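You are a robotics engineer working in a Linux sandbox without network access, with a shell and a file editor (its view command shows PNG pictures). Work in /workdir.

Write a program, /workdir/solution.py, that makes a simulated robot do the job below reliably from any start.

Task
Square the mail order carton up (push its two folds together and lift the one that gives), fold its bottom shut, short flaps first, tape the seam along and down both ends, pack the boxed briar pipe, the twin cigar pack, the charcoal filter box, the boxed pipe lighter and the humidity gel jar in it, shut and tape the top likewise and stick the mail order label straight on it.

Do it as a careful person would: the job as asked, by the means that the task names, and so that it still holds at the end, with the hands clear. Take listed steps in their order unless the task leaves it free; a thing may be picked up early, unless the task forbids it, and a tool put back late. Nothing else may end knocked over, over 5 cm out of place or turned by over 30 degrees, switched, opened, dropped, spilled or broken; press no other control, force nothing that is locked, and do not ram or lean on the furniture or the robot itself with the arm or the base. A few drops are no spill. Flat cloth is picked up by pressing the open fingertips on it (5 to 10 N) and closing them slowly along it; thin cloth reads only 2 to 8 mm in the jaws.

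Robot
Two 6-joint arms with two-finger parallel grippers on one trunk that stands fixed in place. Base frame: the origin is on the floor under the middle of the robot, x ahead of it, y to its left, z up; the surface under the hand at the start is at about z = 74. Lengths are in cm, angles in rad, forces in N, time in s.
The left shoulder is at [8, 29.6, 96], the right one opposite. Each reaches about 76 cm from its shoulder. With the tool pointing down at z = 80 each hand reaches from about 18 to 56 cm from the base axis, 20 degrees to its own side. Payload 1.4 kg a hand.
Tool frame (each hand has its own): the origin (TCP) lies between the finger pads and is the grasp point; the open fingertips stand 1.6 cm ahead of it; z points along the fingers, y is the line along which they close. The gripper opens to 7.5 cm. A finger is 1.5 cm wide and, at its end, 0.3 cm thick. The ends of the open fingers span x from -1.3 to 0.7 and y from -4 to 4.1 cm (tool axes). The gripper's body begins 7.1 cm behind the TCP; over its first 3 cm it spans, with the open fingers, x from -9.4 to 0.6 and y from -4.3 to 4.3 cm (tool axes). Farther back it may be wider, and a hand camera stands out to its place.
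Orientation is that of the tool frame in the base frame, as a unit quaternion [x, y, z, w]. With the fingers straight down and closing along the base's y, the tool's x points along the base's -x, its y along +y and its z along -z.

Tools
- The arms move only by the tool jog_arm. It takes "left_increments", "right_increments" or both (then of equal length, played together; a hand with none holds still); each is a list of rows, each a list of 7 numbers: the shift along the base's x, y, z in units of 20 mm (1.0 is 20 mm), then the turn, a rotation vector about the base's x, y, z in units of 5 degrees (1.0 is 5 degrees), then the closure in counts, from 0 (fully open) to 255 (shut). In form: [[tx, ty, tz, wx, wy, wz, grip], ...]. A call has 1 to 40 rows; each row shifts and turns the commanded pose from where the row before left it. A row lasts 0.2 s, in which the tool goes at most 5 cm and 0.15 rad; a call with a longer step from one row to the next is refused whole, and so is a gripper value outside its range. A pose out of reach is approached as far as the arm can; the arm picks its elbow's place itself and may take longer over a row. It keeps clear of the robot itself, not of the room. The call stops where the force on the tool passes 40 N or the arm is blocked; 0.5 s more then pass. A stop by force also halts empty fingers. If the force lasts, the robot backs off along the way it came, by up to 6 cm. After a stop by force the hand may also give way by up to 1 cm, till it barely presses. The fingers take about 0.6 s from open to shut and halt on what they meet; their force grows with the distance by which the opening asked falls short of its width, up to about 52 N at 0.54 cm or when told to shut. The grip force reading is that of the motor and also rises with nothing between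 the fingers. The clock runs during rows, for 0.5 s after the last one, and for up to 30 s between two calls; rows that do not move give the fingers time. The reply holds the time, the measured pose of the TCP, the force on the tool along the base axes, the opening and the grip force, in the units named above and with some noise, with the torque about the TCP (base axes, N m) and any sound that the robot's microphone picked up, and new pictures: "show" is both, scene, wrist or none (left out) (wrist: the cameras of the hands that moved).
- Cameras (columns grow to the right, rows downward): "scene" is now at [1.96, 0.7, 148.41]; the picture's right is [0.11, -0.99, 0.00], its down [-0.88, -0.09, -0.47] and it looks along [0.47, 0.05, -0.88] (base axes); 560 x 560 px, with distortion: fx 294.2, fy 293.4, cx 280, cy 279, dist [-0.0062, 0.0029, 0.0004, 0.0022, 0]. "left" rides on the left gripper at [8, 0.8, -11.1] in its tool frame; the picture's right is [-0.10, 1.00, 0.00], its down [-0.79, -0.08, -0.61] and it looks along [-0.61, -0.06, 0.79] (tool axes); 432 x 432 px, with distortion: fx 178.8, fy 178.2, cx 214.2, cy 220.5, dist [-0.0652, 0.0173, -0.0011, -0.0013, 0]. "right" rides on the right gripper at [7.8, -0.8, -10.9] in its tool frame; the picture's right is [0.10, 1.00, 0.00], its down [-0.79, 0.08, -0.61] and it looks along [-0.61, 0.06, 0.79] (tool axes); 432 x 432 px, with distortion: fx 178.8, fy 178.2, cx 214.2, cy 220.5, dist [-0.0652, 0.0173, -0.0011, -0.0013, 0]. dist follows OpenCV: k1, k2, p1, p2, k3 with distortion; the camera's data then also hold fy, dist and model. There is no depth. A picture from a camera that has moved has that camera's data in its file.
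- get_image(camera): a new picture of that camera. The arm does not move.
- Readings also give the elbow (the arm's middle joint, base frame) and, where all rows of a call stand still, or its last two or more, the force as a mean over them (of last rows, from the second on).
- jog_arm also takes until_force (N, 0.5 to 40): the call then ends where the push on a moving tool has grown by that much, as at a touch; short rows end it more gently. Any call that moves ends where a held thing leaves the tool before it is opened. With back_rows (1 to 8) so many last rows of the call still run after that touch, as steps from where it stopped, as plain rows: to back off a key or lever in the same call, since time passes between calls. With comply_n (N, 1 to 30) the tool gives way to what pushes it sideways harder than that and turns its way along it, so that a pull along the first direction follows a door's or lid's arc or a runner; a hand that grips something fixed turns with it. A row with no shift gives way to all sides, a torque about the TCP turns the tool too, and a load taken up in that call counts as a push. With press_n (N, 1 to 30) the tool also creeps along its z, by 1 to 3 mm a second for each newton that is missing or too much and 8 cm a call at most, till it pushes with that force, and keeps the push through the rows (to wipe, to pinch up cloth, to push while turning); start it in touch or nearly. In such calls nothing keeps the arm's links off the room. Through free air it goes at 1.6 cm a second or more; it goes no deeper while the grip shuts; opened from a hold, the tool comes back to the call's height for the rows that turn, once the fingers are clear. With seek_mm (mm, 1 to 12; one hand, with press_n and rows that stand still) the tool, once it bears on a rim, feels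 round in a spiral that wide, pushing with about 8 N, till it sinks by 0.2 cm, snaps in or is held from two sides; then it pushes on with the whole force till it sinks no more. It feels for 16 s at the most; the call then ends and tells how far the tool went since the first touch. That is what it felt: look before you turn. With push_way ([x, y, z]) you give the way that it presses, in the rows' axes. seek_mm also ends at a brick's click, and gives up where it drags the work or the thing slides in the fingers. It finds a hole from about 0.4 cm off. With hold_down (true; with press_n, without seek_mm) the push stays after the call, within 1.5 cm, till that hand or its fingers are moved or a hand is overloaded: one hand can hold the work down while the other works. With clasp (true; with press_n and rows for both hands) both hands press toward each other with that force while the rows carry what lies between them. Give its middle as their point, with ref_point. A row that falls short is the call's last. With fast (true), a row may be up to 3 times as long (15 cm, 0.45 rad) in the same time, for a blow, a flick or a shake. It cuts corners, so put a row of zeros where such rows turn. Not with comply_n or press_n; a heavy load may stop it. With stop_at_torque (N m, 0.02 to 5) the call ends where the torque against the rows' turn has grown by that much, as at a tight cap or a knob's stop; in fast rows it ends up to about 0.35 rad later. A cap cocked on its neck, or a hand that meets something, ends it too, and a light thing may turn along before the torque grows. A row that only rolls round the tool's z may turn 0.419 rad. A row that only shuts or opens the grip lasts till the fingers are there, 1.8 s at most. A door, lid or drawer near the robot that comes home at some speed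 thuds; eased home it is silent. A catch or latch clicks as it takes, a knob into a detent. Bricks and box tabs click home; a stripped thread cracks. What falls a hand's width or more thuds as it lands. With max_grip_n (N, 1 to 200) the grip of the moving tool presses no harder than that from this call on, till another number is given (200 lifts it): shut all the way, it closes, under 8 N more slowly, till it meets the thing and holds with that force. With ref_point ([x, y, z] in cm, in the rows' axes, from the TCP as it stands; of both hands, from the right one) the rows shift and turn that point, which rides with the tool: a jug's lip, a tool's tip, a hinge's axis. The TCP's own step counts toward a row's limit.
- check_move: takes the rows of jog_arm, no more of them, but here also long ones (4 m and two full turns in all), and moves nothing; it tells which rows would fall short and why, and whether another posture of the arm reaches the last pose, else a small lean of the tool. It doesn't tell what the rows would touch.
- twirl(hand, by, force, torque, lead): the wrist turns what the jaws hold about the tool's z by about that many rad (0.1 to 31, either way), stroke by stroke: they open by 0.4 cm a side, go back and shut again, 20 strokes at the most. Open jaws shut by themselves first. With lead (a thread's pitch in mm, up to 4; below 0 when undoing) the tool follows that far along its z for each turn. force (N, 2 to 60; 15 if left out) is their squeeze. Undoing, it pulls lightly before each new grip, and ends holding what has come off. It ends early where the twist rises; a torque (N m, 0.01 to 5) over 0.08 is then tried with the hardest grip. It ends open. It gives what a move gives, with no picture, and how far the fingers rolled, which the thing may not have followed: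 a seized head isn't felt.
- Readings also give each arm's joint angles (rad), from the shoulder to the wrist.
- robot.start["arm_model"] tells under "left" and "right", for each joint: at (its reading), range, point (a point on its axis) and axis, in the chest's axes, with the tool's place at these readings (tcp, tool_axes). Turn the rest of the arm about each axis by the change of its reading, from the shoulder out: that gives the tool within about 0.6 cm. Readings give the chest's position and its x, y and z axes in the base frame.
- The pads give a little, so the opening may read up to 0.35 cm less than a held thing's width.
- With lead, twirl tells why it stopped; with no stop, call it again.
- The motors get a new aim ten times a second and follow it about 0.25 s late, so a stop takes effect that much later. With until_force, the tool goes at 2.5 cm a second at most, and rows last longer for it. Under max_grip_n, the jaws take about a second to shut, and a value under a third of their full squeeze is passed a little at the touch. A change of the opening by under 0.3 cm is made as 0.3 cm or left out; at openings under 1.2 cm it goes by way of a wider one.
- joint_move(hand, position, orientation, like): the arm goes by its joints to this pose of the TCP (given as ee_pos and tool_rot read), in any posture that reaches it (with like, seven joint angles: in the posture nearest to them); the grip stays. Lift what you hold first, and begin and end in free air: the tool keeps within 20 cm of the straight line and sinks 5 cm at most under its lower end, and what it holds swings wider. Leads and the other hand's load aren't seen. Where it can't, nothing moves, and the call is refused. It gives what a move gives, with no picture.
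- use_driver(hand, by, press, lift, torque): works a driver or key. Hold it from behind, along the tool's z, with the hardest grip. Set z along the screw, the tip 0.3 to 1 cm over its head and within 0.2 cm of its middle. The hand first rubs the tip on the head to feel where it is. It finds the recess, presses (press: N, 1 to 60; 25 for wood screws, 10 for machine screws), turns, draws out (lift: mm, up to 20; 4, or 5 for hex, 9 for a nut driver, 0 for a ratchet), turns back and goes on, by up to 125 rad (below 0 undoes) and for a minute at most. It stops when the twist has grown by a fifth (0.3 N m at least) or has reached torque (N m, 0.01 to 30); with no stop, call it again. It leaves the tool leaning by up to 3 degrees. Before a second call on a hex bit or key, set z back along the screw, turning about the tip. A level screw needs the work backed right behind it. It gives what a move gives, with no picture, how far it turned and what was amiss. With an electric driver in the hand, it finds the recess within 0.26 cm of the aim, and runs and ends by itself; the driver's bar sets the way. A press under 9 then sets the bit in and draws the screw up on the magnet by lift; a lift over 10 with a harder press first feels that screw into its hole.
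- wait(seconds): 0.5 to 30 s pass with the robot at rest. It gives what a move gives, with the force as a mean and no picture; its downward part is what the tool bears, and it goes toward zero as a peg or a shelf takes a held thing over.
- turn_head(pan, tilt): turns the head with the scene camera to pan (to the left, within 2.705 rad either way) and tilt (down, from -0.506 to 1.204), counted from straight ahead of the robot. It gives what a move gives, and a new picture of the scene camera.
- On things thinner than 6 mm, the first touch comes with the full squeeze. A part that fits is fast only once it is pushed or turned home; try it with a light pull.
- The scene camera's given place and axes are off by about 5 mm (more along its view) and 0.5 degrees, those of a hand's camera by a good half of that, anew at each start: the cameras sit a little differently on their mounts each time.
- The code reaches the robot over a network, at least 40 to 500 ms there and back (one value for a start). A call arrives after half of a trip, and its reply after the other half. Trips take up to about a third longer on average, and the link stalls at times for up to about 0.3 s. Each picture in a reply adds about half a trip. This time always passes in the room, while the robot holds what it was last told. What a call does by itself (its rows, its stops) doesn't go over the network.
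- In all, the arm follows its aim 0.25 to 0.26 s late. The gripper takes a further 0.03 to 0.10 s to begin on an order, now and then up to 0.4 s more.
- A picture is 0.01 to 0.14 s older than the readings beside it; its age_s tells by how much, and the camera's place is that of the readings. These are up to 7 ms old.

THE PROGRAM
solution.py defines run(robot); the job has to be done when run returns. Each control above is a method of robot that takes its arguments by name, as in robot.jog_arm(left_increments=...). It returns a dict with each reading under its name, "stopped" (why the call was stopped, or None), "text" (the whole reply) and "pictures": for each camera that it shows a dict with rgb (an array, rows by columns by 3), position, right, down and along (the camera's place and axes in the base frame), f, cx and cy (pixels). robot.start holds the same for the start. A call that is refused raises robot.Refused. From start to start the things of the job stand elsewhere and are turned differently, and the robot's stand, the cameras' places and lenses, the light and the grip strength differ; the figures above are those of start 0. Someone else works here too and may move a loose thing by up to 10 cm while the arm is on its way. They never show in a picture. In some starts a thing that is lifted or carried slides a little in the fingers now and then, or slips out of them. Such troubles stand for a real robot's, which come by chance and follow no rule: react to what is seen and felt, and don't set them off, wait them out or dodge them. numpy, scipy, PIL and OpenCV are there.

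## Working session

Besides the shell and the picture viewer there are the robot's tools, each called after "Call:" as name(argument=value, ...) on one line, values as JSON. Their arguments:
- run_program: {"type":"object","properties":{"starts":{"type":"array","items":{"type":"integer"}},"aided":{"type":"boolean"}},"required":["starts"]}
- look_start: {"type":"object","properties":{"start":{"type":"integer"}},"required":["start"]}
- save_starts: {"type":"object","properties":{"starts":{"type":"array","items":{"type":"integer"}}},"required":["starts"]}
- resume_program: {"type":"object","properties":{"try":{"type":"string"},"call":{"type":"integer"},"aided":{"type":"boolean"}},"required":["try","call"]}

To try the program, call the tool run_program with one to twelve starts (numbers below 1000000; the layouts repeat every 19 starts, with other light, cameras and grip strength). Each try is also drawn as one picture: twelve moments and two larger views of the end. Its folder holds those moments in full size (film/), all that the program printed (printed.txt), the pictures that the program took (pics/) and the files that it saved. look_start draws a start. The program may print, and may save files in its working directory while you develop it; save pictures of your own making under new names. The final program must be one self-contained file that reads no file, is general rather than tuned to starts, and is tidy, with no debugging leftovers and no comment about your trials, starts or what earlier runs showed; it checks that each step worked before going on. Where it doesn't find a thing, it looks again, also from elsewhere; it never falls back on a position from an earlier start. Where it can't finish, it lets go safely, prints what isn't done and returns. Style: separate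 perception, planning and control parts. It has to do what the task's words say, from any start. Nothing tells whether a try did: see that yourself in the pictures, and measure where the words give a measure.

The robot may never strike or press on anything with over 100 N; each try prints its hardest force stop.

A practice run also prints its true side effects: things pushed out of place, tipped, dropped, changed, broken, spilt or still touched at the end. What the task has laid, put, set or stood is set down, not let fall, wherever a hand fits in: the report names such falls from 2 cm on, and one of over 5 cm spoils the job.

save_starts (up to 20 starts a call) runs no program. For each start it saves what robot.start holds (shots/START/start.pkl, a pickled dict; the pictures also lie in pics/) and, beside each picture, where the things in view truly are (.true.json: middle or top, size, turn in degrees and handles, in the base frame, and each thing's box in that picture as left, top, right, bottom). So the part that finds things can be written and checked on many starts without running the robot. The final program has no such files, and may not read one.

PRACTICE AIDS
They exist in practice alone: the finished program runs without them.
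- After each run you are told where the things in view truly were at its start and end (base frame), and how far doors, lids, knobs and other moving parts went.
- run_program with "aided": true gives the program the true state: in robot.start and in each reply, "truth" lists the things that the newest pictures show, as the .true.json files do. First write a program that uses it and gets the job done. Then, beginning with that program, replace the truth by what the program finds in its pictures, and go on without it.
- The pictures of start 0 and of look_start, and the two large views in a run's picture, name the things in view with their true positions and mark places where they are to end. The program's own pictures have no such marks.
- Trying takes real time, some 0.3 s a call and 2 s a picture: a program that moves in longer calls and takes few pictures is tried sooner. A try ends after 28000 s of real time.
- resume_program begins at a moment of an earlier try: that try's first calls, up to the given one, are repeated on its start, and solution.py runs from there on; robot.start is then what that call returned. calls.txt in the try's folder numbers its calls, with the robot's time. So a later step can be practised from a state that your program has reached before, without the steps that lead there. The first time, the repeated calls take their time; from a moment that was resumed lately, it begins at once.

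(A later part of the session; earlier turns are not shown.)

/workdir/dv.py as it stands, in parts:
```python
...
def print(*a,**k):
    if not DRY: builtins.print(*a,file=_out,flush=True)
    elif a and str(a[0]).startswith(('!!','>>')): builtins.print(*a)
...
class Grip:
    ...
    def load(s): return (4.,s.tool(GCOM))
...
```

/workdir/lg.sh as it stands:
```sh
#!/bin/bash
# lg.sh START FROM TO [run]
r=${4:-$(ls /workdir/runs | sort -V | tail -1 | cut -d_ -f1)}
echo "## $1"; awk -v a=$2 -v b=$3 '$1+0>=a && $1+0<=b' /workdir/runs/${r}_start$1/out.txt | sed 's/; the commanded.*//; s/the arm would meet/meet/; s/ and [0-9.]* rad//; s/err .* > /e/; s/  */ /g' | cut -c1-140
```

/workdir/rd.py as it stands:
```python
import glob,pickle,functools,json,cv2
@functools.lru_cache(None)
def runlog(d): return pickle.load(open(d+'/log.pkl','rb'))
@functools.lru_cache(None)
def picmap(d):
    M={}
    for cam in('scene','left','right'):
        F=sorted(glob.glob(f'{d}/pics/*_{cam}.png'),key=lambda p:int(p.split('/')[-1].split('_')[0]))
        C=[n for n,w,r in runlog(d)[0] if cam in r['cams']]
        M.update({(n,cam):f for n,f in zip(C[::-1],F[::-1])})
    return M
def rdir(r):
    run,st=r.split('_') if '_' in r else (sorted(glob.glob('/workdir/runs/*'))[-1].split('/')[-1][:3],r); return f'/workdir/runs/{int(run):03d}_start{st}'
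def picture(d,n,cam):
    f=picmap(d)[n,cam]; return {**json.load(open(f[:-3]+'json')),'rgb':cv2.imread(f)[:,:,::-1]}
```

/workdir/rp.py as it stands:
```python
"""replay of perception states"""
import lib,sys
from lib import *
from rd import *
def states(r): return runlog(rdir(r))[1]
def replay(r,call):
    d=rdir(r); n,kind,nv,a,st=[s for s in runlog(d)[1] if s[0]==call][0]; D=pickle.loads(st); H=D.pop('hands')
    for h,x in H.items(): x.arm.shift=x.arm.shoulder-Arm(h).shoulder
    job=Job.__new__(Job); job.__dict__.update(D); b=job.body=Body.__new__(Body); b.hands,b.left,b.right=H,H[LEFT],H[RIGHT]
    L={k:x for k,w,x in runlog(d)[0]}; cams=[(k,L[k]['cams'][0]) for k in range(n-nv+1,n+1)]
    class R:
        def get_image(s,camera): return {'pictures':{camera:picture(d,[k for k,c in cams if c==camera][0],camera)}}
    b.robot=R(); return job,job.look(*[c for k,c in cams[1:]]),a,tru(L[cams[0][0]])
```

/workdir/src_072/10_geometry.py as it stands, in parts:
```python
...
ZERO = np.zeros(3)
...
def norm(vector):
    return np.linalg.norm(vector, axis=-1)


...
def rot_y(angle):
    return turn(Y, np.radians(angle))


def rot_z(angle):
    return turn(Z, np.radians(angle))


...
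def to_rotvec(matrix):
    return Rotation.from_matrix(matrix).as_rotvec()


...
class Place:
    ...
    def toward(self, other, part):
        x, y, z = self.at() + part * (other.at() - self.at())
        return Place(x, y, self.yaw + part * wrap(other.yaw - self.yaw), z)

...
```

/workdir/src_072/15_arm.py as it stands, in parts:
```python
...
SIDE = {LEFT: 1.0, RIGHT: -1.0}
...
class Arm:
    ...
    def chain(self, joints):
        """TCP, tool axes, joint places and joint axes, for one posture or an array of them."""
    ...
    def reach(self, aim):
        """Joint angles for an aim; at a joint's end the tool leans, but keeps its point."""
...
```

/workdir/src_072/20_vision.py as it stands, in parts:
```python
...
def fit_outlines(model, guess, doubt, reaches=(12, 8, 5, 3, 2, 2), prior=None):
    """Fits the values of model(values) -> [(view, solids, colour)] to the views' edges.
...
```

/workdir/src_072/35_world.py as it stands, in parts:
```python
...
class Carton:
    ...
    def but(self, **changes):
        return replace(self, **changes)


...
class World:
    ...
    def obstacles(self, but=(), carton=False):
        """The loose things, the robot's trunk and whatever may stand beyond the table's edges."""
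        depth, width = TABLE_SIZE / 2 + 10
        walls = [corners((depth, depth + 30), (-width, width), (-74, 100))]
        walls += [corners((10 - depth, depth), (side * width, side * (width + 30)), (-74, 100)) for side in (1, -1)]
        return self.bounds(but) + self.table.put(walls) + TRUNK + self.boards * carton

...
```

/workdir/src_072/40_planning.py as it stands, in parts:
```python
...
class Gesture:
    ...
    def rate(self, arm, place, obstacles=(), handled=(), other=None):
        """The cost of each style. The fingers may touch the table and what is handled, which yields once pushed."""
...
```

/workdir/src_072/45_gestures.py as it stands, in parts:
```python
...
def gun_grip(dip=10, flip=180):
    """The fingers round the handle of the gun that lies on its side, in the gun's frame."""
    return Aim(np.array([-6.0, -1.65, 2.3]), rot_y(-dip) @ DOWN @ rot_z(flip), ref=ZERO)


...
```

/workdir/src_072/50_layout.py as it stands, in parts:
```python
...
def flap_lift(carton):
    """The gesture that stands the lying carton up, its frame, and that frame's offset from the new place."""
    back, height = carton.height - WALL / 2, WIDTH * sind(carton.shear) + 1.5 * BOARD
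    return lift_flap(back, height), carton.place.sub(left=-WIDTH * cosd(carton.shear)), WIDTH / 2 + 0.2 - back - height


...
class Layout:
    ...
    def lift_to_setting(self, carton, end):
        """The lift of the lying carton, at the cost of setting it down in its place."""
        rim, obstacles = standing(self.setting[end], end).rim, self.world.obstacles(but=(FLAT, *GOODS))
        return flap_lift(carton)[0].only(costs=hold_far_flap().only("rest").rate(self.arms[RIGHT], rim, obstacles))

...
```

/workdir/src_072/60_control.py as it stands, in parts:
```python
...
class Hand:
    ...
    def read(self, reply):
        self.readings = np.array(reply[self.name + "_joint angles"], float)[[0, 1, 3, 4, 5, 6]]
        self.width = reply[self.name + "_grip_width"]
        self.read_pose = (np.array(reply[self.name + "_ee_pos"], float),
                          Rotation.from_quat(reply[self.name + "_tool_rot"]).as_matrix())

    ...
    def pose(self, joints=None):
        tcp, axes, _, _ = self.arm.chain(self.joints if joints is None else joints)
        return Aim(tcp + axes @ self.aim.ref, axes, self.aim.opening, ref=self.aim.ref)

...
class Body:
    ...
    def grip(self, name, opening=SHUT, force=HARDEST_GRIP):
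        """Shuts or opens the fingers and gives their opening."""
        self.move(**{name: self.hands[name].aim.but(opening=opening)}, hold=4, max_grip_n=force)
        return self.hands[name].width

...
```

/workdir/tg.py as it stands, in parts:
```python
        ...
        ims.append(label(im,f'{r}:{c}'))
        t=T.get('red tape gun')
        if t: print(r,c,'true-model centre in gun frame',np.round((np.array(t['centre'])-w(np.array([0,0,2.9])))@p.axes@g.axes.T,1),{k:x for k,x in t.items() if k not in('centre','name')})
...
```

View /workdir/v/a.png

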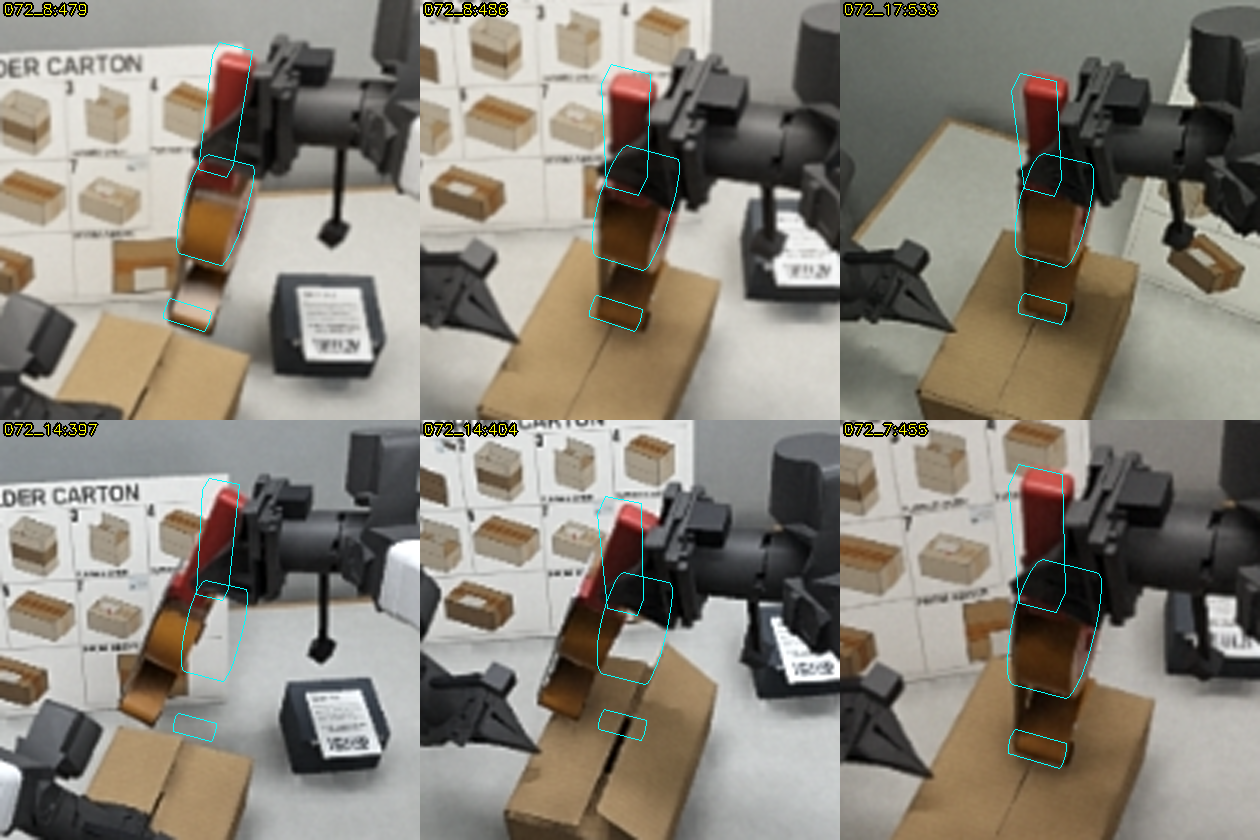

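```bash
cd /workdir && export OMP_NUM_THREADS=1 && sed -n '/^class Aim/,/^class Place/p' src/10_geometry.py | grep -v '^$' | head -70; sed -n '/^def fit_label/,/^def shows_tape/p' src/35_world.py; cat > tg2.py <<'E'
from rp import *
def fit_held_gun(view,hand,grip):
    def seat(v): return grip.but(point=grip.point+v[:3],axes=rot_y(v[3])@rot_z(v[4])@grip.axes)
    def model(v):
        g=seat(v); roll,handle=(hand.tcp+(s-g.tcp)@g.axes@hand.axes.T for s in SHAPES[GUN].solids)
        return [(view,[roll],'gun'),(view,[handle],'red')]
    fit=max((fit_outlines(model,(0,0,0,s,0),(.7,.1,.7,8,1),(6,4,3,2,2)) for s in (0,-12,12,-24,24)),key=lambda f:f.support)
    return seat(fit.values),fit
for k in (0,1,5,7,8,9,11,13,14,16,17):
    L=open(f'runs/072_start{k}/out.txt').read().split('\n'); o=[]
    for i,l in enumerate(L):
        if 'plan tape311' in l and len(o)<3:
            c=int([x for x in L[i:] if 'SEE' in x][0].split()[0]); job,views,_,T=replay(f'072_{k}',c); p=job.body.right.pose(); t=T.get('red tape gun')
            g,f=fit_held_gun(views[0],p,gun_grip()); G=p.axes@g.axes.T
            e=(np.array(t['centre'])-p.tcp-G@((0,0,2.9)-g.tcp))@G if t else ZERO
            o.append(f"{f.values[[0,2,3]].round(1)} s{f.support:.2f} e{e.round(1)} t{np.degrees(np.arccos(G[2,2])):.0f}/{t and t.get('tilt')}")
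    print(k,' | '.join(o).replace('  ',' '))
E
python3 tg2.py
```

```text
def fit_label(view, guess):
    """The place of the label on the carton, or None."""
    fit = fit_outlines(lambda values: [(view, Place(*values, guess.z).put([LABEL]), "white")], [*guess], (2, 2, 15), (6, 4, 3, 2, 2))
    place = Place(*fit.values, guess.z)
    return place if shows_label(view, place) else None


0 [-0.1 -0.6 -2.2] s0.70 e[-0.1 0.1 -0. ] t92/91 | [-0.3 -0.4 -2.4] s0.61 e[-0.3 -0.1 0.1] t92/91 | [-0.4 -0.3 -2.8] s0.54 e[-0.3 -0.2 0.2] t93/91
1 [-0. -0.4 -2.2] s0.73 e[-0.  0.  0.3] t92/91 | [ 0. -0.4 -1.9] s0.68 e[-0.1 -0.  0.3] t92/90 | [ 0.3 -0.4 -3.5] s0.68 e[-0.  0.1 0.5] t94/91
5 [-1.2 0.5 -2.8] s0.46 e[-0.3 -0.1 0.6] t94/92 | [-0.5 0.5 -5.6] s0.46 e[-0.5 -0.3 1.3] t95/90 | [-0.4 -0.3 -4. ] s0.53 e[-0.4 -0.2 0.8] t94/91
7 [-0.2 -0.4 -2.3] s0.60 e[-0.2 -0.1 0.5] t92/91 | [-0.1 -0.2 -2. ] s0.56 e[-0.3 -0.1 0.4] t91/90 | [-0. -0.4 -2.5] s0.67 e[-0.2 -0.2 0.5] t93/91
8 [ 0.3 -0. -1.5] s0.63 e[-0.  0.2 0.5] t92/90 | [-0.3 0.2 -2.2] s0.56 e[-0.3 -0.4 0.6] t92/90 | [-0.4 -0.2 -2. ] s0.43 e[-0.1 -0.1 0.6] t92/90
9 [-0.1 -0.1 -3.2] s0.52 e[-0.2 0.2 -0.1] t93/94 | [-0.4 0.4 -5.4] s0.70 e[-0.2 -0.1 0.4] t94/93 | [ 0.1 0.2 -5.4] s0.55 e[-0.3 -0.1 0.7] t92/90
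11 [ 0.4 0.3 -1.8] s0.61 e[-0.2 0.  0.7] t92/90 | [ 0.1 0.5 -1.6] s0.59 e[-0.3 -0.2 0.8] t91/90 | [-0.3 0.3 -5.9] s0.61 e[-0.2 -0.1 0.9] t96/94
13 [ 0.1 0.2 -1.1] s0.60 e[-0.  0.3 0.2] t91/90 | [-0.3 0.3 -1.2] s0.63 e[-0.3 -0.2 0.3] t91/89 | [-0.2 0. -1.3] s0.48 e[-0.2 0.  0.3] t91/89
14 [ 0.1 -0.2 -7.3] s0.38 e[ 1. -0.2 0.2] t98/91 | [-0.  0. -2.5] s0.47 e[-0.3 -0.4 0.7] t92/90 | [ -0.1  0.5 -21.1] s0.46 e[-0. -0.5 -0.2] t111/108
16 [ 0.2 -0.4 -3.1] s0.72 e[-0.1 0.1 0.3] t93/91 | [-0. -0.2 -3.6] s0.68 e[-0.2 -0.1 0.5] t93/91 | [ 0.2 -0.2 -4.1] s0.42 e[-0.2 -0.  0.7] t94/91
17 [-0. -0.5 -2. ] s0.58 e[0. 0.2 0.2] t92/90 | [-0.3 -0.1 -3.2] s0.51 e[-0.1 -0.2 0.5] t93/90 | [-0.2 -0.3 -0.5] s0.64 e[-0.6 -0.1 0. ] t90/90
```

```bash
cd /workdir && export OMP_NUM_THREADS=1 && cat > t.py <<'E'
from rp import *
print(JOINT_LOW.round(2),JOINT_HIGH.round(2))
for r,a,b in(('072_10',176,182),):
    for n,w,x in runlog(rdir(r))[0]:
        if a<=n<=b: print(n,np.array(x['right_joint angles'])[[0,1,3,4,5,6]].round(2),x['right_ee_pos'],x['right_force'],x['right_moment'],x['right_grip_width'])
D=pickle.load(open(glob.glob('runs/072_start10/ck3_*')[0],'rb'))[1]; print({k:'%.0f,%.0f,%.0f'%tuple(p) for k,p in D['world'].places.items()},D['world'].table)
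E
python3 t.py; grep -E "stand_up|SEE|layout" runs/072_start13/out.txt | sed -n 1,16p | cut -c1-120; ls runs/072_start10/film; grep -E "^ *(17[4-9]|18[0-2])\b" runs/072_start10/calls.txt | cut -c1-60
```

```text
[-2.55 -1.5   0.42 -1.52  0.2  -2.04] [3.   2.03 2.9  1.52 2.95 2.04]
176 [ 0.54 -0.14  2.24  0.08  1.57 -1.13] [43.41, -12.34, 99.75] [-2.8, -0.4, -0.9] [0.02, -0.05, 0.0] 0.27
177 [ 0.27  0.75  0.49  1.47  1.07 -1.15] [52.49, -12.37, 106.5] [-5.7, -0.7, -5.5] [-0.05, -0.49, 0.02] 0.27
178 [ 0.27  0.8   0.55  1.47  1.09 -1.19] [52.66, -12.93, 102.19] [1.6, 0.2, 1.4] [-0.14, -0.12, 0.0] 0.27
179 [ 0.25  0.94  0.32  1.47  1.08 -1.17] [56.15, -12.59, 102.28] [-5.0, -1.3, 0.9] [-0.26, -0.17, 0.02] 0.27
180 [ 0.24  0.91  0.39  1.4   1.06 -1.15] [56.94, -12.97, 102.29] [0.8, 1.0, 5.7] [-0.65, 0.46, -0.14] 0.27
181 [ 0.25  0.92  0.36  1.46  1.07 -1.18] [55.9, -12.86, 102.27] [5.2, 0.6, 2.4] [-0.12, 0.07, 0.02] 0.27
182 [ 0.25  0.9   0.4   1.45  1.07 -1.18] [55.6, -12.93, 101.78] [2.7, -1.0, 0.6] [0.0, -0.07, -0.01] 3.97
{'tape gun': '40,-55,-1', 'label feeder': '63,-53,-20', 'leaflet': '85,-27,-12', 'filter box': '48,36,-89', 'gel jar': '67,17,-10', 'cigar pack': '59,34,0', 'lighter box': '64,7,-30', 'pipe box': '68,26,0'} Place(x=np.float64(63.02144125215308), y=np.float64(-27.202269360086202), yaw=np.float64(-12.397991380241796), z=74.0)
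51 layout (44.0,8.0,-5.0) (34.0,-2.0,10.0) (34.0,-2.0,20.0) (42.0,-10.0,58.0) (40.0,-2.0,30.0) (34.0,4.0,10.0) (44.0,-14
75   SEE 1 (43.1,6.8,-6.9) s45L [ 1  1 -1  0] err (-0.2,-0.2,0.1)0.5 > (-0.2,-0.2,-0.0)0.3
75   plan stand_up150 r 0.8 40 -25
77   SEE 1 (43.1,6.8,-7.0) s45L [ 1  1 -2  0] err (-0.2,-0.2,-0.1)0.3 > (-0.2,-0.2,-0.1)0.4
78 stand_up151 R(-0.0,0.1,-0.1)  
79 stand_up152 R(0.1,0.0,-0.1)w1.93 W42 fb-6  
80 stand_up153 R(-0.1,0.3,-0.4)w0.28  
81 stand_up160 R(1.6,1.1,0.7) W65  
82 stand_up162 R(1.4,0.6,0.4) W59 fb1  
83 stand_up166 R(1.7,0.9,0.8) W62 fb5  
84 stand_up166 R(-0.6,0.0,1.1) nt4  
85 stand_up166 R(0.1,0.1,1.0) W60 nt1  
86 stand_up170/release199 R(0.2,0.2,1.1)w3.98 fb1  
87 stand_up170/release200 R(0.1,-0.0,-0.3)  
88 stand_up171/go88 R(-0.2,0.0,0.1) lt-1  
89   SEE 1 (42.7,6.4,4.2) s57 [1 0 2 0] err (-1.1,-0.6,0.1)2.3 > (-0.1,-0.1,0.1)0.1
00_0s.png
01_31s.png
02_79s.png
03_110s.png
04_156s.png
05_214s.png
06_290s.png
07_371s.png
08_420s.png
09_444s.png
10_484s.png
11_503s.png
174 400.6 s jog_arm
175 402.3 s jog_arm
176 406.8 s jog_arm
177 410.6 s jog_arm
178 412.6 s jog_arm
179 414.1 s jog_arm
180 415.5 s jog_arm
181 416.8 s jog_arm
182 418.6 s jog_arm
```

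```bash
cd /workdir && sed -n '/^class Arm/,$p' src/15_arm.py | grep -v '^$' | sed -n '1,12p;30,95p'
```

```text
class Arm:
    """Kinematics of one arm, whose true joint angles are its readings plus offsets."""
    LINKS = np.array([[0, 0, 0], [2, 0, 0], [0, 0, 26.4], [-6, 0, 24.5], [0, 0, 7.4], [0, 0, 0]])
    def __init__(self, hand, offsets=np.zeros(6), shift=ZERO):
        self.hand, self.side, self.offsets, self.shift = hand, SIDE[hand], offsets, shift
        self.shoulder = np.array([6.0, 30.0 * self.side, 96.0]) + shift
        self.low, self.high = JOINT_LOW + offsets, JOINT_HIGH + offsets
    def shrinkage(self, line):
        """The share by which the line from shoulder to wrist is shorter: a stretched arm loses its shift."""
        gain = unit(line) @ self.shift + 0.5 * self.shift.any()
        return np.interp(norm(line), (44, 48.5, 51), (0, 0.3, 0.85)) * gain / norm(line)
    def chain(self, joints):
        pitch = (np.arctan2(local[..., 0, 2], local[..., 2, 2]) + 1.25) % (2 * np.pi) - 1.25
        out = norm(wrist[..., :2]) - 2 - 7.4 * np.sin(pitch)
        up = wrist[..., 2] - 7.4 * np.cos(pitch)
        line = wanted = np.stack([out * np.cos(azimuth), out * np.sin(azimuth), up], -1)
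        for _ in range(3):
            line = wanted / (1 - self.shrinkage(line))[..., None]
        upper, fore = 26.4, np.hypot(6, 24.5)
        stretch = (norm(line) ** 2 - upper ** 2 - fore ** 2) / (2 * upper * fore)
        bend = np.arccos(np.clip(stretch, -1, 1))
        lift = np.arctan2(out, up) - np.arctan2(fore * np.sin(bend), upper + fore * np.cos(bend))
        elbow = bend + np.arctan2(6, 24.5)
        across = np.cos(pitch)[..., None] * local[..., 0, :] - np.sin(pitch)[..., None] * local[..., 2, :]
        joints = np.stack([-self.side * azimuth, lift, elbow, pitch - lift - elbow,
                           np.arccos(np.clip(-self.side * local[..., 1, 2], -1, 1)),
                           self.side * np.arctan2(across[..., 1], across[..., 0])], -1)
        return joints, self.margin(joints) - np.maximum(np.abs(stretch) - 1, 0)
    def margin(self, joints):
        return np.minimum(joints - self.low, self.high - joints).min(-1)
    def strain(self, joints, point, force, moment=ZERO):
        """How far (rad) the joints have to be told beyond their places to give a push."""
        _, _, points, axes = self.chain(joints)
        torques = np.cross((point[..., None, :] - points) / 100, force[..., None, :]) + moment[..., None, :]
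        return (torques * axes).sum(-1) / SERVO_STIFFNESS
    def reach(self, aim):
        """Joint angles for an aim; at a joint's end the tool leans, but keeps its point."""
        joints, _ = self.posture(aim.tcp, aim.axes)
        strain = self.strain(joints, aim.point, aim.force, aim.moment)
        low, high = self.low - np.minimum(strain, 0), self.high - np.maximum(strain, 0)
        if np.all((joints >= low) & (joints <= high)):
            return joints
        for _ in range(6):
            joints = np.clip(joints, low, high)
            tcp, tool, points, axes = self.chain(joints)
            point = tcp + tool @ aim.ref
            miss = np.r_[aim.point - point, 1.5 * to_rotvec(aim.axes @ tool.T)]
            slopes = np.vstack([np.cross(axes, point - points).T, 1.5 * axes.T])
            bounds = np.maximum(low - joints, -0.25), np.minimum(high - joints, 0.25)
            joints = joints + lsq_linear(slopes, miss, bounds, method="bvls").x
        return joints
    def balls(self, joints, opening, cargo=()):
        """Centres and radii of balls that fill the arm, the hand and its cargo."""
        tcp, tool, points, axes = self.chain(joints)
        hand = np.vstack([hand_balls(self.side, round(opening, 1)), np.reshape(cargo, (-1, 4))])
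        shoulder, elbow, pitch, wrist = (points[..., k, :] for k in (1, 2, 3, 4))
        links = [(wrist + self.side * k * axes[..., 4, :], 3.4) for k in (0, 3.5, 6.5)] + [(pitch, 4.2)]
        links += [(elbow + k * (pitch - elbow), 3.9) for k in (0, 0.2, 0.4, 0.6, 0.8)]
        links += [(shoulder + k * (elbow - shoulder), 4.3) for k in (0.5, 0.75)]
        centres = [np.stack([link[0] for link in links], -2), tcp[..., None, :] + hand[:, :3] @ tool.swapaxes(-1, -2)]
        return np.concatenate(centres, -2), np.r_[[link[1] for link in links], hand[:, 3]]
```

```bash
cd /workdir && export OMP_NUM_THREADS=1 && cat > t.py <<'E'
from rp import *
for k in (0,1,5,7,8,9,10,11,13,14,16,17):
    H=pickle.load(open(glob.glob(f'runs/072_start{k}/ck3_*')[0],'rb'))[2]; o=[]
    for h in SIDE:
        Q=np.array([np.array(x[h+'_joint angles'])[[0,1,3,4,5,6]] for n,w,x in runlog(rdir(f'072_{k}'))[0] if h+'_joint angles' in x]); d=H[h].arm.offsets
        o+=[h[0],d[3:].round(2),'max',(Q.max(0)+d)[3:].round(2),'min',(Q.min(0)+d)[3:].round(2)]
    print(k,*o)
print([j['range'] for j in pickle.load(open('shots/0/start.pkl','rb'))['arm_model']['right']['joints']])
E
python3 t.py | tr -s ' '; grep -n "JOINT_LOW" src/15_arm.py
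```

```text
0 l [-0.02 -0.03 0.02] max [1.41 1.95 1.86] min [-1.02 0.44 -1.74] r [ 0. -0.02 0.03] max [1.53 2.67 1.88] min [-1.11 0.39 -1.8 ]
1 l [ 0.02 0.01 -0.02] max [1.42 2. 1.86] min [-1.19 0.44 -1.72] r [-0.02 0.04 0. ] max [1.5 2.69 1.86] min [-1.08 0.47 -1.97]
5 l [-0.05 0.04 -0.05] max [1.47 2.11 1.82] min [-1.18 0.31 -1.93] r [-0.05 0.01 0.04] max [1.49 2.4 2.03] min [-1.15 0.5 -1.92]
7 l [-0.02 -0.03 -0.03] max [1.39 2.1 1.84] min [-1.2 0.36 -1.9 ] r [-0.04 -0.02 -0.01] max [1.48 2.22 1.82] min [-1.15 0.48 -1.83]
8 l [0.06 0.02 0.07] max [1.47 2.12 1.95] min [-1.15 0.37 -1.81] r [ 0. -0.04 -0. ] max [1.53 2.28 1.96] min [-1.14 0.46 -1.86]
9 l [ 0.03 -0.02 -0. ] max [1.44 1.97 1.84] min [-1.01 0.46 -1.74] r [0.03 0.07 0.02] max [1.55 2.43 1.9 ] min [-0.94 0.47 -1.88]
10 l [ 0.01 -0.01 -0.1 ] max [1.52 2.28 1.94] min [-0.21 0.77 -1.3 ] r [ 0.03 0.07 -0.04] max [1.52 2.19 1.82] min [-0.37 0.48 -1.28]
11 l [ 0.02 0.06 -0.04] max [1.44 2.04 1.82] min [-1.21 0.46 -2.02] r [ 0. 0. -0.06] max [1.53 2.37 1.83] min [-1.09 0.46 -2.1 ]
13 l [-0.01 -0.09 -0.05] max [1.5 2.29 1.83] min [-1.17 0.34 -1.92] r [0.05 0.03 0.08] max [1.51 2.55 1.81] min [-1.01 0.44 -1.72]
14 l [ 0.01 -0. 0.04] max [1.52 2.07 1.94] min [-1.35 0.3 -1.82] r [-0.07 0. -0.02] max [1.49 2.13 1.92] min [-1.18 0.45 -1.92]
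16 l [ 0.08 -0.02 -0.03] max [1.49 1.97 1.83] min [-1.11 0.42 -1.7 ] r [0.02 0. 0.03] max [1.55 2.65 2.03] min [-1.08 0.41 -1.87]
17 l [-0.01 -0. 0.02] max [1.4 2.3 1.83] min [-1.2 0.19 -1.79] r [ 0.02 -0.02 0.07] max [1.55 2.44 2.11] min [-1.11 0.5 -1.78]
9:JOINT_LOW = np.array([-2.55, -1.5, 0.42, -1.52, 0.2, -2.04])
88:        self.low, self.high = JOINT_LOW + offsets, JOINT_HIGH + offsetsTraceback (most recent call last):
  File "/workdir/t.py", line 8, in <module>
    print([j['range'] for j in pickle.load(open('shots/0/start.pkl','rb'))['arm_model']['right']['joints']])
                               ~~~~~~~~~~~~~~~~~~~~~~~~~~~~~~~~~~~~~~~~~~~~~~~~~~~~~~~~~~~~~~~~~^^^^^^^^^^
KeyError: 'joints'
```

```bash
cd /workdir && export OMP_NUM_THREADS=1 && cat > t.py <<'E'
from rp import *
for k in (10,13,0,5,14,9):
    n,D,H=pickle.load(open(glob.glob(f'runs/072_start{k}/ck3_*')[0],'rb')); W,L=D['world'],D['layout']; c=W.carton; arm=H[RIGHT].arm
    g=L.lift_to_setting(c,BOTTOM); _,fr,ah=flap_lift(c); s=g.rate(arm,fr,W.obstacles(),W.boards).argmin(); st=g.way(s,fr); t=L.setting[BOTTOM]
    ways=[st.at(st.place.toward(t.sub(ah),p)) for p in np.linspace(0,1,7)]; o=[]
    for a in [w['swing'][i] for i,w in enumerate(ways)][3:]+ways[-1]['set']:
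        q=arm.reach(a); p,R,_,_=arm.chain(q); o.append('%.1f/%.0f/%.2f'%(norm(p-a.tcp),np.degrees(norm(to_rotvec(R@a.axes.T))),q[2]))
    print(k,g.styles[s],(t.x,t.y,t.yaw),*o)
E
python3 t.py | sed 's/np.int64//g'
```

```text
10 {'dip': 40, 'skew': -25} ((42), (-10), 0) 0.0/0/1.29 0.0/0/0.90 0.0/5/0.58 0.0/12/0.53 0.0/7/0.62 0.0/6/0.58
13 {'dip': 40, 'skew': -25} ((34), (-2), 10) 0.0/0/1.33 0.0/0/1.04 0.0/1/0.64 0.0/7/0.61 0.0/2/0.70 0.0/0/0.66
0 {'dip': 40, 'skew': -25} ((34), (-14), 0) 0.0/0/1.42 0.0/0/1.22 0.0/0/1.04 0.0/4/1.04 0.0/0/1.15 0.0/0/1.19
5 {'dip': 40, 'skew': -35} ((40), (-6), 5) 0.0/0/0.96 0.0/1/0.61 0.0/6/0.58 0.0/9/0.58 0.0/5/0.67 0.0/4/0.63
14 {'dip': 40, 'skew': -25} ((40), (-10), 0) 0.0/0/1.08 0.0/0/0.73 0.0/6/0.69 0.0/11/0.71 0.0/7/0.79 0.0/5/0.75
9 {'dip': 40, 'skew': -25} ((34), (-10), 5) 0.0/0/1.32 0.0/0/1.10 0.0/0/0.90 0.0/4/0.94 0.0/0/1.05 0.0/0/1.10
```

```bash
cd /workdir && export OMP_NUM_THREADS=1 && for s in 5 17; do grep -A8 "===== 2" runs/072_start$s/out.txt | grep -E "CONF|drag" ; grep -E "CONFIRM flat" runs/072_start$s/out.txt | tail -2; grep layout runs/072_start$s/out.txt | cut -c1-40; done; ./lg.sh 17 226 250 072; ./lg.sh 0 322 345 072
```

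```text
93   CONFIRM flat carton 1 (45.4,-7.5,33.1) 
94 bring_to_o95/drag_to182 L(-0.2,-0.1,-0.5) R(-0.1,0.0,-0.3)  
103   CONFIRM flat carton 1 (46.1,-7.0,26.4) 
112   CONFIRM flat carton 1 (48.5,-6.2,10.3) 
88 layout (48.0,-6.0,10.0) (40.0,-6.0,5.
140   CONFIRM flat carton 1 (25.3,-19.3,-31.9) 
141 bring_to_o95/drag_to182 L(-0.3,-0.2,-3.1) R(-0.4,-0.2,-3.0)  
142 bring_to_o95/drag_to182 L(-0.2,-0.3,-0.6) R(-0.1,-0.3,-0.5)  
151   CONFIRM flat carton 1 (44.4,-9.1,-26.9) 
160   CONFIRM flat carton 1 (46.7,-8.2,-29.7) 
135 layout (48.0,-8.0,-30.0) (34.0,-12.0
## 17
226 SEE 1 (34.0,-13.4,24.9) s87 [50 86 0 86] e(-0.3,-0.0,0.1)0.3
227 push_flap192 R(0.2,0.2,0.3) 
228 push_flap195 L(-0.1,-0.0,-0.1) R(-0.5,-0.1,-0.7) fb16 
229 push_flap195 L(-1.3,-0.0,-0.2) R(-0.1,0.0,-0.4) ft3 
230 push_flap195 L(-1.8,-0.0,-0.2) R(0.9,0.5,0.7) 
231 push_flap195 R(0.6,0.4,0.6) 
232 push_flap195 
233 push_flap195 R(1.8,1.0,2.4) 
234 push_flap195 
235 push_flap195 
236 push_flap201 L(-1.2,-0.2,-0.1) R(0.5,0.2,0.2) fb6 
236 PRINT Trouble: a flap did not fold.
237 attempt35/let_go215 L(-0.1,-0.1,0.2) 
238 attempt35/back_off224 L(-0.1,-0.0,0.2)w2.78 nb44 
239 attempt35/back_off226 L(0.1,-0.1,0.1) rb84 nb33 
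240 attempt35/back_off226 R(0.1,0.1,-0.0) 
243 SEE 1 (34.4,-10.1,-2.7) s88 [50 86 5 85] e(-0.2,-0.0,0.1)0.3
243 plan hold_near_216 l 1.2 -76
245 SEE 1 (34.5,-10.2,-2.9) s89 [48 86 6 84] e(-0.1,-0.1,0.1)0.2
246 hold_near_216/pinch191 L(0.1,-0.1,0.0) 
247 hold_near_216/pinch192 L(-0.2,0.1,-0.3)w0.00 
247 PRINT Trouble: the flap is not in the fingers.
248 attempt35/let_go215 
249 attempt35/back_off226 L(0.0,0.0,0.1) 
## 0
322 SEE 1 (33.7,-0.6,20.4) s92 [ 1 1 -1 0] e(-0.1,-0.1,0.0)0.2
322 ===== 10 pack the lighter box
322 plan pack351 l 0.1 -10 0 0 180
325 CONFIRM lighter box 1 (54.8,38.9,89.9) lig(-0.0,0.3,-0.1)
326 pack351/pick142 L(0.1,0.1,0.2) 
327 pack351/pick143 
328 pack351/pick144 L(-0.2,0.1,-0.6)w4.18 
329 pack351/pick150 L(-0.1,0.1,-0.1)w2.98 stopped in row 4 (left hand): the held thing left the tool
329 PRINT Trouble: stopped in row 4 (left hand): the held thing left the tool
330 attempt35/let_go215 L(0.3,0.0,0.1)w0.00 
333 SEE 1 (33.7,-0.6,20.4) s92 [ 1 0 -1 0] e(-0.1,-0.1,0.0)0.2
333 plan lies_insid50 l 0.1 20 -135
335 SEE 1 (33.8,-0.6,20.1) s92 [ 1 0 -1 -1] e(-0.2,-0.1,-0.0)0.3
339 plan pack351 l 0.1 -10 0 0 180
342 CONFIRM lighter box 1 (54.9,38.8,86.6) lig(-0.2,0.2,-0.4)
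343 pack351/pick142 L(0.3,0.4,0.1) 
344 pack351/pick143 L(-0.2,0.1,-0.3) 
345 pack351/pick144 L(-0.2,0.1,-0.4)w4.18 
```

```bash
cd /workdir && for s in 0 1 5 7 8 9 10 11 13 14 16 17; do echo $s $(grep -E "layout|plan bring_to_o|CONFIRM flat" runs/072_start$s/out.txt | sed -E 's/.*layout (\([^)]*\)).*/to\1/; s/.*plan bring_to_o95 (.) [0-9.]* (.*)/\1[\2]/; s/.*CONFIRM flat carton 1//'); done; ./lg.sh 17 196 226 072
```

```text
0 to(42.0,4.0,0.0) l[0 15 0 0] r[0 15 0 0] (42.8,-0.1,1.8) (42.5,1.8,0.7)
1 to(48.0,-2.0,-5.0) l[0 15 20 0] r[0 15 0 0] (35.5,-12.7,-8.1) (46.4,-2.6,-5.4)
5 to(48.0,-6.0,10.0) l[0 15 20 0] r[0 4 20 0] (45.4,-7.5,33.1) l[0 15 20 0] r[0 15 20 0] (46.1,-7.0,26.4) (48.5,-6.2,10.3)
7 to(42.0,6.0,20.0) l[0 15 0 0] r[0 15 20 0] (43.3,-2.8,17.8) (42.6,4.4,21.8)
8 to(46.0,6.0,-10.0) l[0 15 0 0] r[0 15 0 0] (42.6,-0.3,-12.1) (45.3,5.2,-10.1)
9 to(38.0,10.0,15.0) l[0 15 0 0] r[0 15 0 0] (37.1,3.6,-7.5) (36.7,8.7,15.0)
10 to(44.0,4.0,-5.0) l[0 15 0 0] r[0 15 0 0] (40.8,-4.8,-5.2) l[0 15 0 0] r[0 15 0 0] (42.8,1.1,-5.9) (43.0,2.3,-5.5)
11 to(46.0,8.0,-10.0) l[0 15 0 40] r[0 15 0 0] (31.1,4.3,30.9) (43.4,7.6,-9.8)
13 to(44.0,8.0,-5.0) l[0 15 0 0] r[0 15 0 0] (42.6,3.9,-11.9) (43.0,6.5,-7.2)
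14 to(46.0,4.0,-5.0) (47.5,2.0,-2.8)
16 to(50.0,-2.0,-5.0) l[0 15 20 0] r[0 15 0 0] (40.3,-13.4,-12.1) (48.3,-2.9,-5.9)
17 to(48.0,-8.0,-30.0) l[0 18 20 0] r[8 4 0 -40] (25.3,-19.3,-31.9) l[0 15 20 0] r[0 15 0 0] (44.4,-9.1,-26.9) (46.7,-8.2,-29.7)
## 17
196 push_flap195 L(0.4,-0.9,1.1) R(0.1,0.1,0.1) lb130 
197 push_flap195 L(-0.0,0.0,0.4) lb137 
198 push_flap201 L(0.0,-0.0,0.1) lb87 
199 glide178 R(-0.3,0.1,0.4) fb5 
200 SEE 1 (33.0,-12.9,24.6) s88 [-1 -3 3 73] e(-0.4,0.1,-0.2)0.6
200 plan hold_near_216 l 0.1 -62
202 SEE 1 (33.9,-13.4,24.5) s87 [-1 -2 5 73] e(-0.3,-0.0,-0.2)0.5
203 hold_near_216/pinch191 L(0.0,0.1,-0.2) 
204 hold_near_216/pinch192 L(0.1,0.1,-0.2)w0.26 lb74 
205 fold_right220/release199 R(0.1,-0.0,0.3)w3.98 fb1 
206 fold_right220/release200 R(0.2,0.3,0.1) 
206 plan push_flap191 r 0.1 16 -30
208 SEE 1 (33.7,-13.5,24.4) s87 [-1 -1 0 73] e(-0.3,0.0,-0.0)0.3
209 push_flap192 R(0.0,0.0,0.1) 
210 push_flap195 R(-0.6,0.7,0.2) rb4 
211 push_flap195 R(-0.3,0.2,0.1) W92 rb13 
212 push_flap195 R(0.2,-0.4,0.1) rb26 
213 push_flap195 R(0.0,-0.1,0.2) rb48 
214 push_flap195 R(-0.1,-0.0,0.2) rb78 
215 push_flap195 R(0.0,0.0,0.1) W88 rb113 
216 push_flap195 R(-0.4,-0.5,-0.4) rb150 
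217 push_flap201 R(0.1,-0.1,-0.0) rb98 
217 plan fold_near_227 r 0.0 -10
219 SEE 1 (33.9,-13.6,24.2) s87 [ 0 74 0 74] e(-0.2,0.0,-0.0)0.3
220 fold_near_228 R(-0.8,-0.6,-1.0) lb100 rb102 
221 fold_near_229 L(-0.3,-0.1,-0.2) nb54 
222 fold_near_231 R(0.1,-0.1,0.0) lb89 rb87 
223 fold_near_233 L(-0.3,-0.1,-0.1) 
224 fold_far_f237 
224 plan push_flap191 r 0.0 0 -5
226 SEE 1 (34.0,-13.4,24.9) s87 [50 86 0 86] e(-0.3,-0.0,0.1)0.3
```

```bash
cd /workdir && cat > tf.py <<'E'
import sys,glob,re
for f in sorted(glob.glob(f'runs/{sys.argv[1]}_start*/out.txt'),key=lambda f:int(re.search(r'start(\d+)',f)[1])):
    k=re.search(r'start(\d+)',f)[1]; cur=None; A={}; out=[]
    for l in open(f):
        new=dict(re.findall(r' ([lrnf][bt]|W)(-?\d+)',l)); A.update(new)
        if 'fold_far_f' in l and 'go' not in l and 'park' not in l: e='t' if int(A.get('lt',0))>40 else 'b'; cur=[l.split()[0]+':'+'/'.join(A.get(x,'?') for x in('W','l'+e,'r'+e,'n'+e))]
        elif cur and 'push_flap195' in l: cur.append(A.get('f'+e,'0'))
        elif cur and 'push_flap201' in l: out.append(' '.join(cur)); cur=None
    print(k,' | '.join(out))
E
python3 tf.py 072; python3 m.py 170,230,390,450 2 3 072_17:226,243,245
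```

```text
0 147:88/89/86/54 18 42 48 72 80 80 80 | 399:88/86/89/56 18 43 61 78 78 81 81 81
1 163:88/88/87/54 15 40 45 66 83 83 | 383:88/86/56/56 17 42 51 74 80 84
5 176:88/88/87/53 18 42 42 64 84 84 | 410:88/87/88/55 20 42 52 80 80 80 80
7 176:88/87/88/53 18 42 46 70 82 82 82 | 413:88/87/88/55 20 42 50 76 82 82
8 192:88/88/87/53 18 42 45 64 82 85 | 444:88/87/88/55 21 41 47 72 84 84
9 128:88/89/86/54 16 42 45 63 82 82 | 365:88/87/88/56 19 43 59 78 78 78 78
10 
11 129:88/89/86/54 16 42 46 69 81 81 81 | 365:88/86/56/56 14 41 46 71 82 84
13 132:88/89/86/56 16 42 45 68 82 82 | 369:88/87/89/56 19 42 54 76 76 81
14 124:90/87/88/55 18 42 53 76 79 79 79 79 | 362:90/87/88/56 19 42 58 80 80 80
16 193:88/89/86/55 18 42 45 65 83 83 | 457:88/87/88/56 18 42 58 78 78 80 80
17 224:88/89/87/54 16 16 16 16 16 16 16 16 | 256:88/89/87/54 19 40 40 58 80 87 | 484:88/86/89/55 15 41 51 73 80 82
(440, 1320, 3)
```

View /workdir/v/a.png

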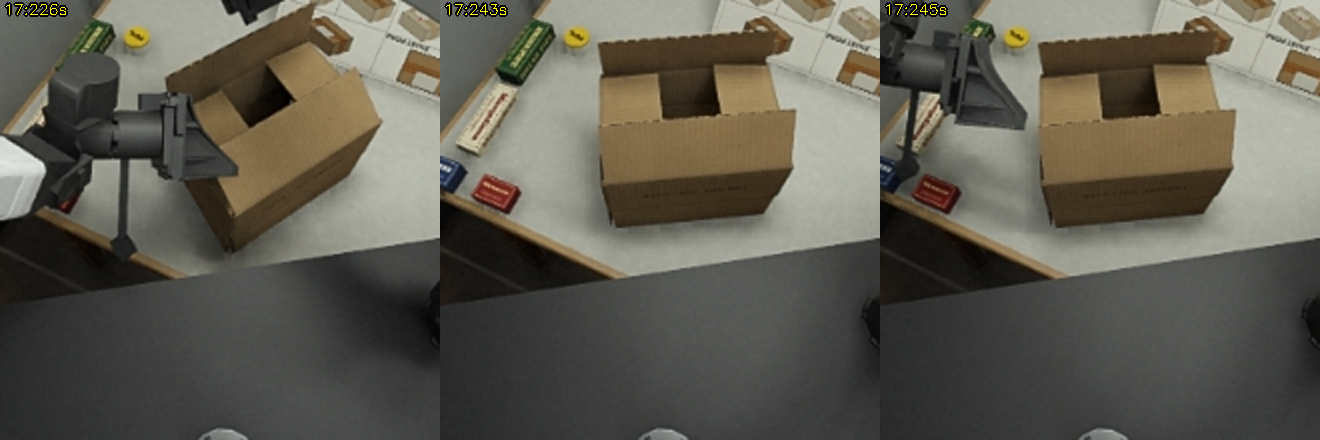

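```bash
cd /workdir && ./lg.sh 13 240 278 072 | grep -E "CONF|SURV|plan|PRINT"; ./lg.sh 16 335 375 072 | grep -E "CONF|SURV|plan|PRINT|w[0-9]|==="
```

```text
242 plan pack352 l 0.0 -20 0 0 0
254 plan pack351 l 0.4 -42 0 0 90
257 CONFIRM gel jar 0 (25.6,32.7,-4.9) gel(0.0,-0.1,0.0)
259 plan pack351 l 0.4 -42 0 0 90
262 CONFIRM gel jar 0 (25.6,32.6,-5.0) gel(0.0,-0.2,0.0)
264 plan pack351 l 0.4 -42 0 0 90
267 CONFIRM gel jar 0 (25.7,32.7,-4.9) gel(0.1,-0.1,0.0)
269 PRINT Trouble: the gel jar is not where it was seen.
271 plan pack351 l 0.4 -42 0 0 90
274 CONFIRM gel jar 1 (25.1,33.0,-3.2) gel(-0.5,0.2,0.0)
278 plan pack352 l 0.0 -42 0 0 300
337 CONFIRM filter box 1 (67.7,17.0,-29.7) fil(0.6,-0.0,0.3)
340 stage79/pick144 L(-0.1,0.0,-0.3)w4.41 
347 set_down297/put165 L(-0.3,0.2,-0.6)w6.50 
350 SURVEY missing ['filter box'] fil(0.6,-0.2,1.0)
353 SURVEY missing ['filter box'] fil(0.6,-0.2,1.0)
356 SURVEY missing ['filter box'] fil(0.6,-0.2,1.0)
359 SURVEY missing ['filter box'] fil(0.6,-0.2,1.0)
359 PRINT Trouble: not found: filter box.
361 plan pack351 l 0.1 -10 0 0 180
364 CONFIRM filter box 1 (54.5,17.1,-91.0) fil(0.1,0.4,-0.0)
367 pack351/pick144 L(-0.2,0.1,-0.2)w4.41 
368 plan pack352 l 0.0 -10 0 0 180
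```

```bash
cd /workdir && python3 m.py - 0.8 4 072_13:256,257l 072_16:350 && sed -n '/^class World/,/def follow_carton/p' src/35_world.py | grep -v '^$'
```

```text
(448, 1344, 3)
class World:
    """Where the table, the carton and the other things were last seen."""
    def __init__(self):
        self.errors = {"scene": np.zeros(6), LEFT: np.zeros(15), RIGHT: np.zeros(15)}
        self.table = None
        self.carton = None
        self.places = {}
    @property
    def boards(self):
        return self.carton.solids if self.carton else []
    def solids(self, but=()):
        solids = [solid for name, place in self.places.items() if name not in but for solid in place.put(SHAPES[name].solids)]
        return solids + self.boards
    def bounds(self, but=()):
        return [box for name, place in self.places.items() if name not in but for box in place.put(SHAPES[name].bounds)]
    def obstacles(self, but=(), carton=False):
        """The loose things, the robot's trunk and whatever may stand beyond the table's edges."""
        depth, width = TABLE_SIZE / 2 + 10
        walls = [corners((depth, depth + 30), (-width, width), (-74, 100))]
        walls += [corners((10 - depth, depth), (side * width, side * (width + 30)), (-74, 100)) for side in (1, -1)]
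        return self.bounds(but) + self.table.put(walls) + TRUNK + self.boards * carton
    def room_on_table(self, points):
        return (TABLE_SIZE / 2 - np.abs(self.table.local(points)[..., :2])).min(-1)
    def survey(self, scene, names):
        """Looks for things in the scene camera's view and tells which were not found."""
        self.table = self.table or find_table(scene)
        if self.table is None:
            return list(names)
        missing = []
        for name in names:
            rests_on = [FLAT] if name in self.places and self.places[name].z > TABLE_Z else []
            search = functools.partial(find_thing, scene, name, self.table, self.solids(but=(name, *rests_on)))
            place = (name in self.places and search(self.places[name])) or search()
            if place and name != LEAFLET:
                place = fit_thing([scene], name, place, self.bounds((name,)) + self.boards)
            if place:
                self.places[name] = place
            else:
                missing.append(name)
        return missing
    def confirm(self, views, name):
        """Refines the place of a thing and tells whether it still lies there. For a good, the hand's view comes first."""
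        for some in [views] * (name not in GOODS) + [[view] for view in views[::-1]]:
            place = fit_thing(some, name, self.places[name], self.bounds((name,)) + self.boards)
            if place:
                self.places[name] = place
                return True
        return False
    def follow_carton(self, views, loose=1.0, guesses=()):
```

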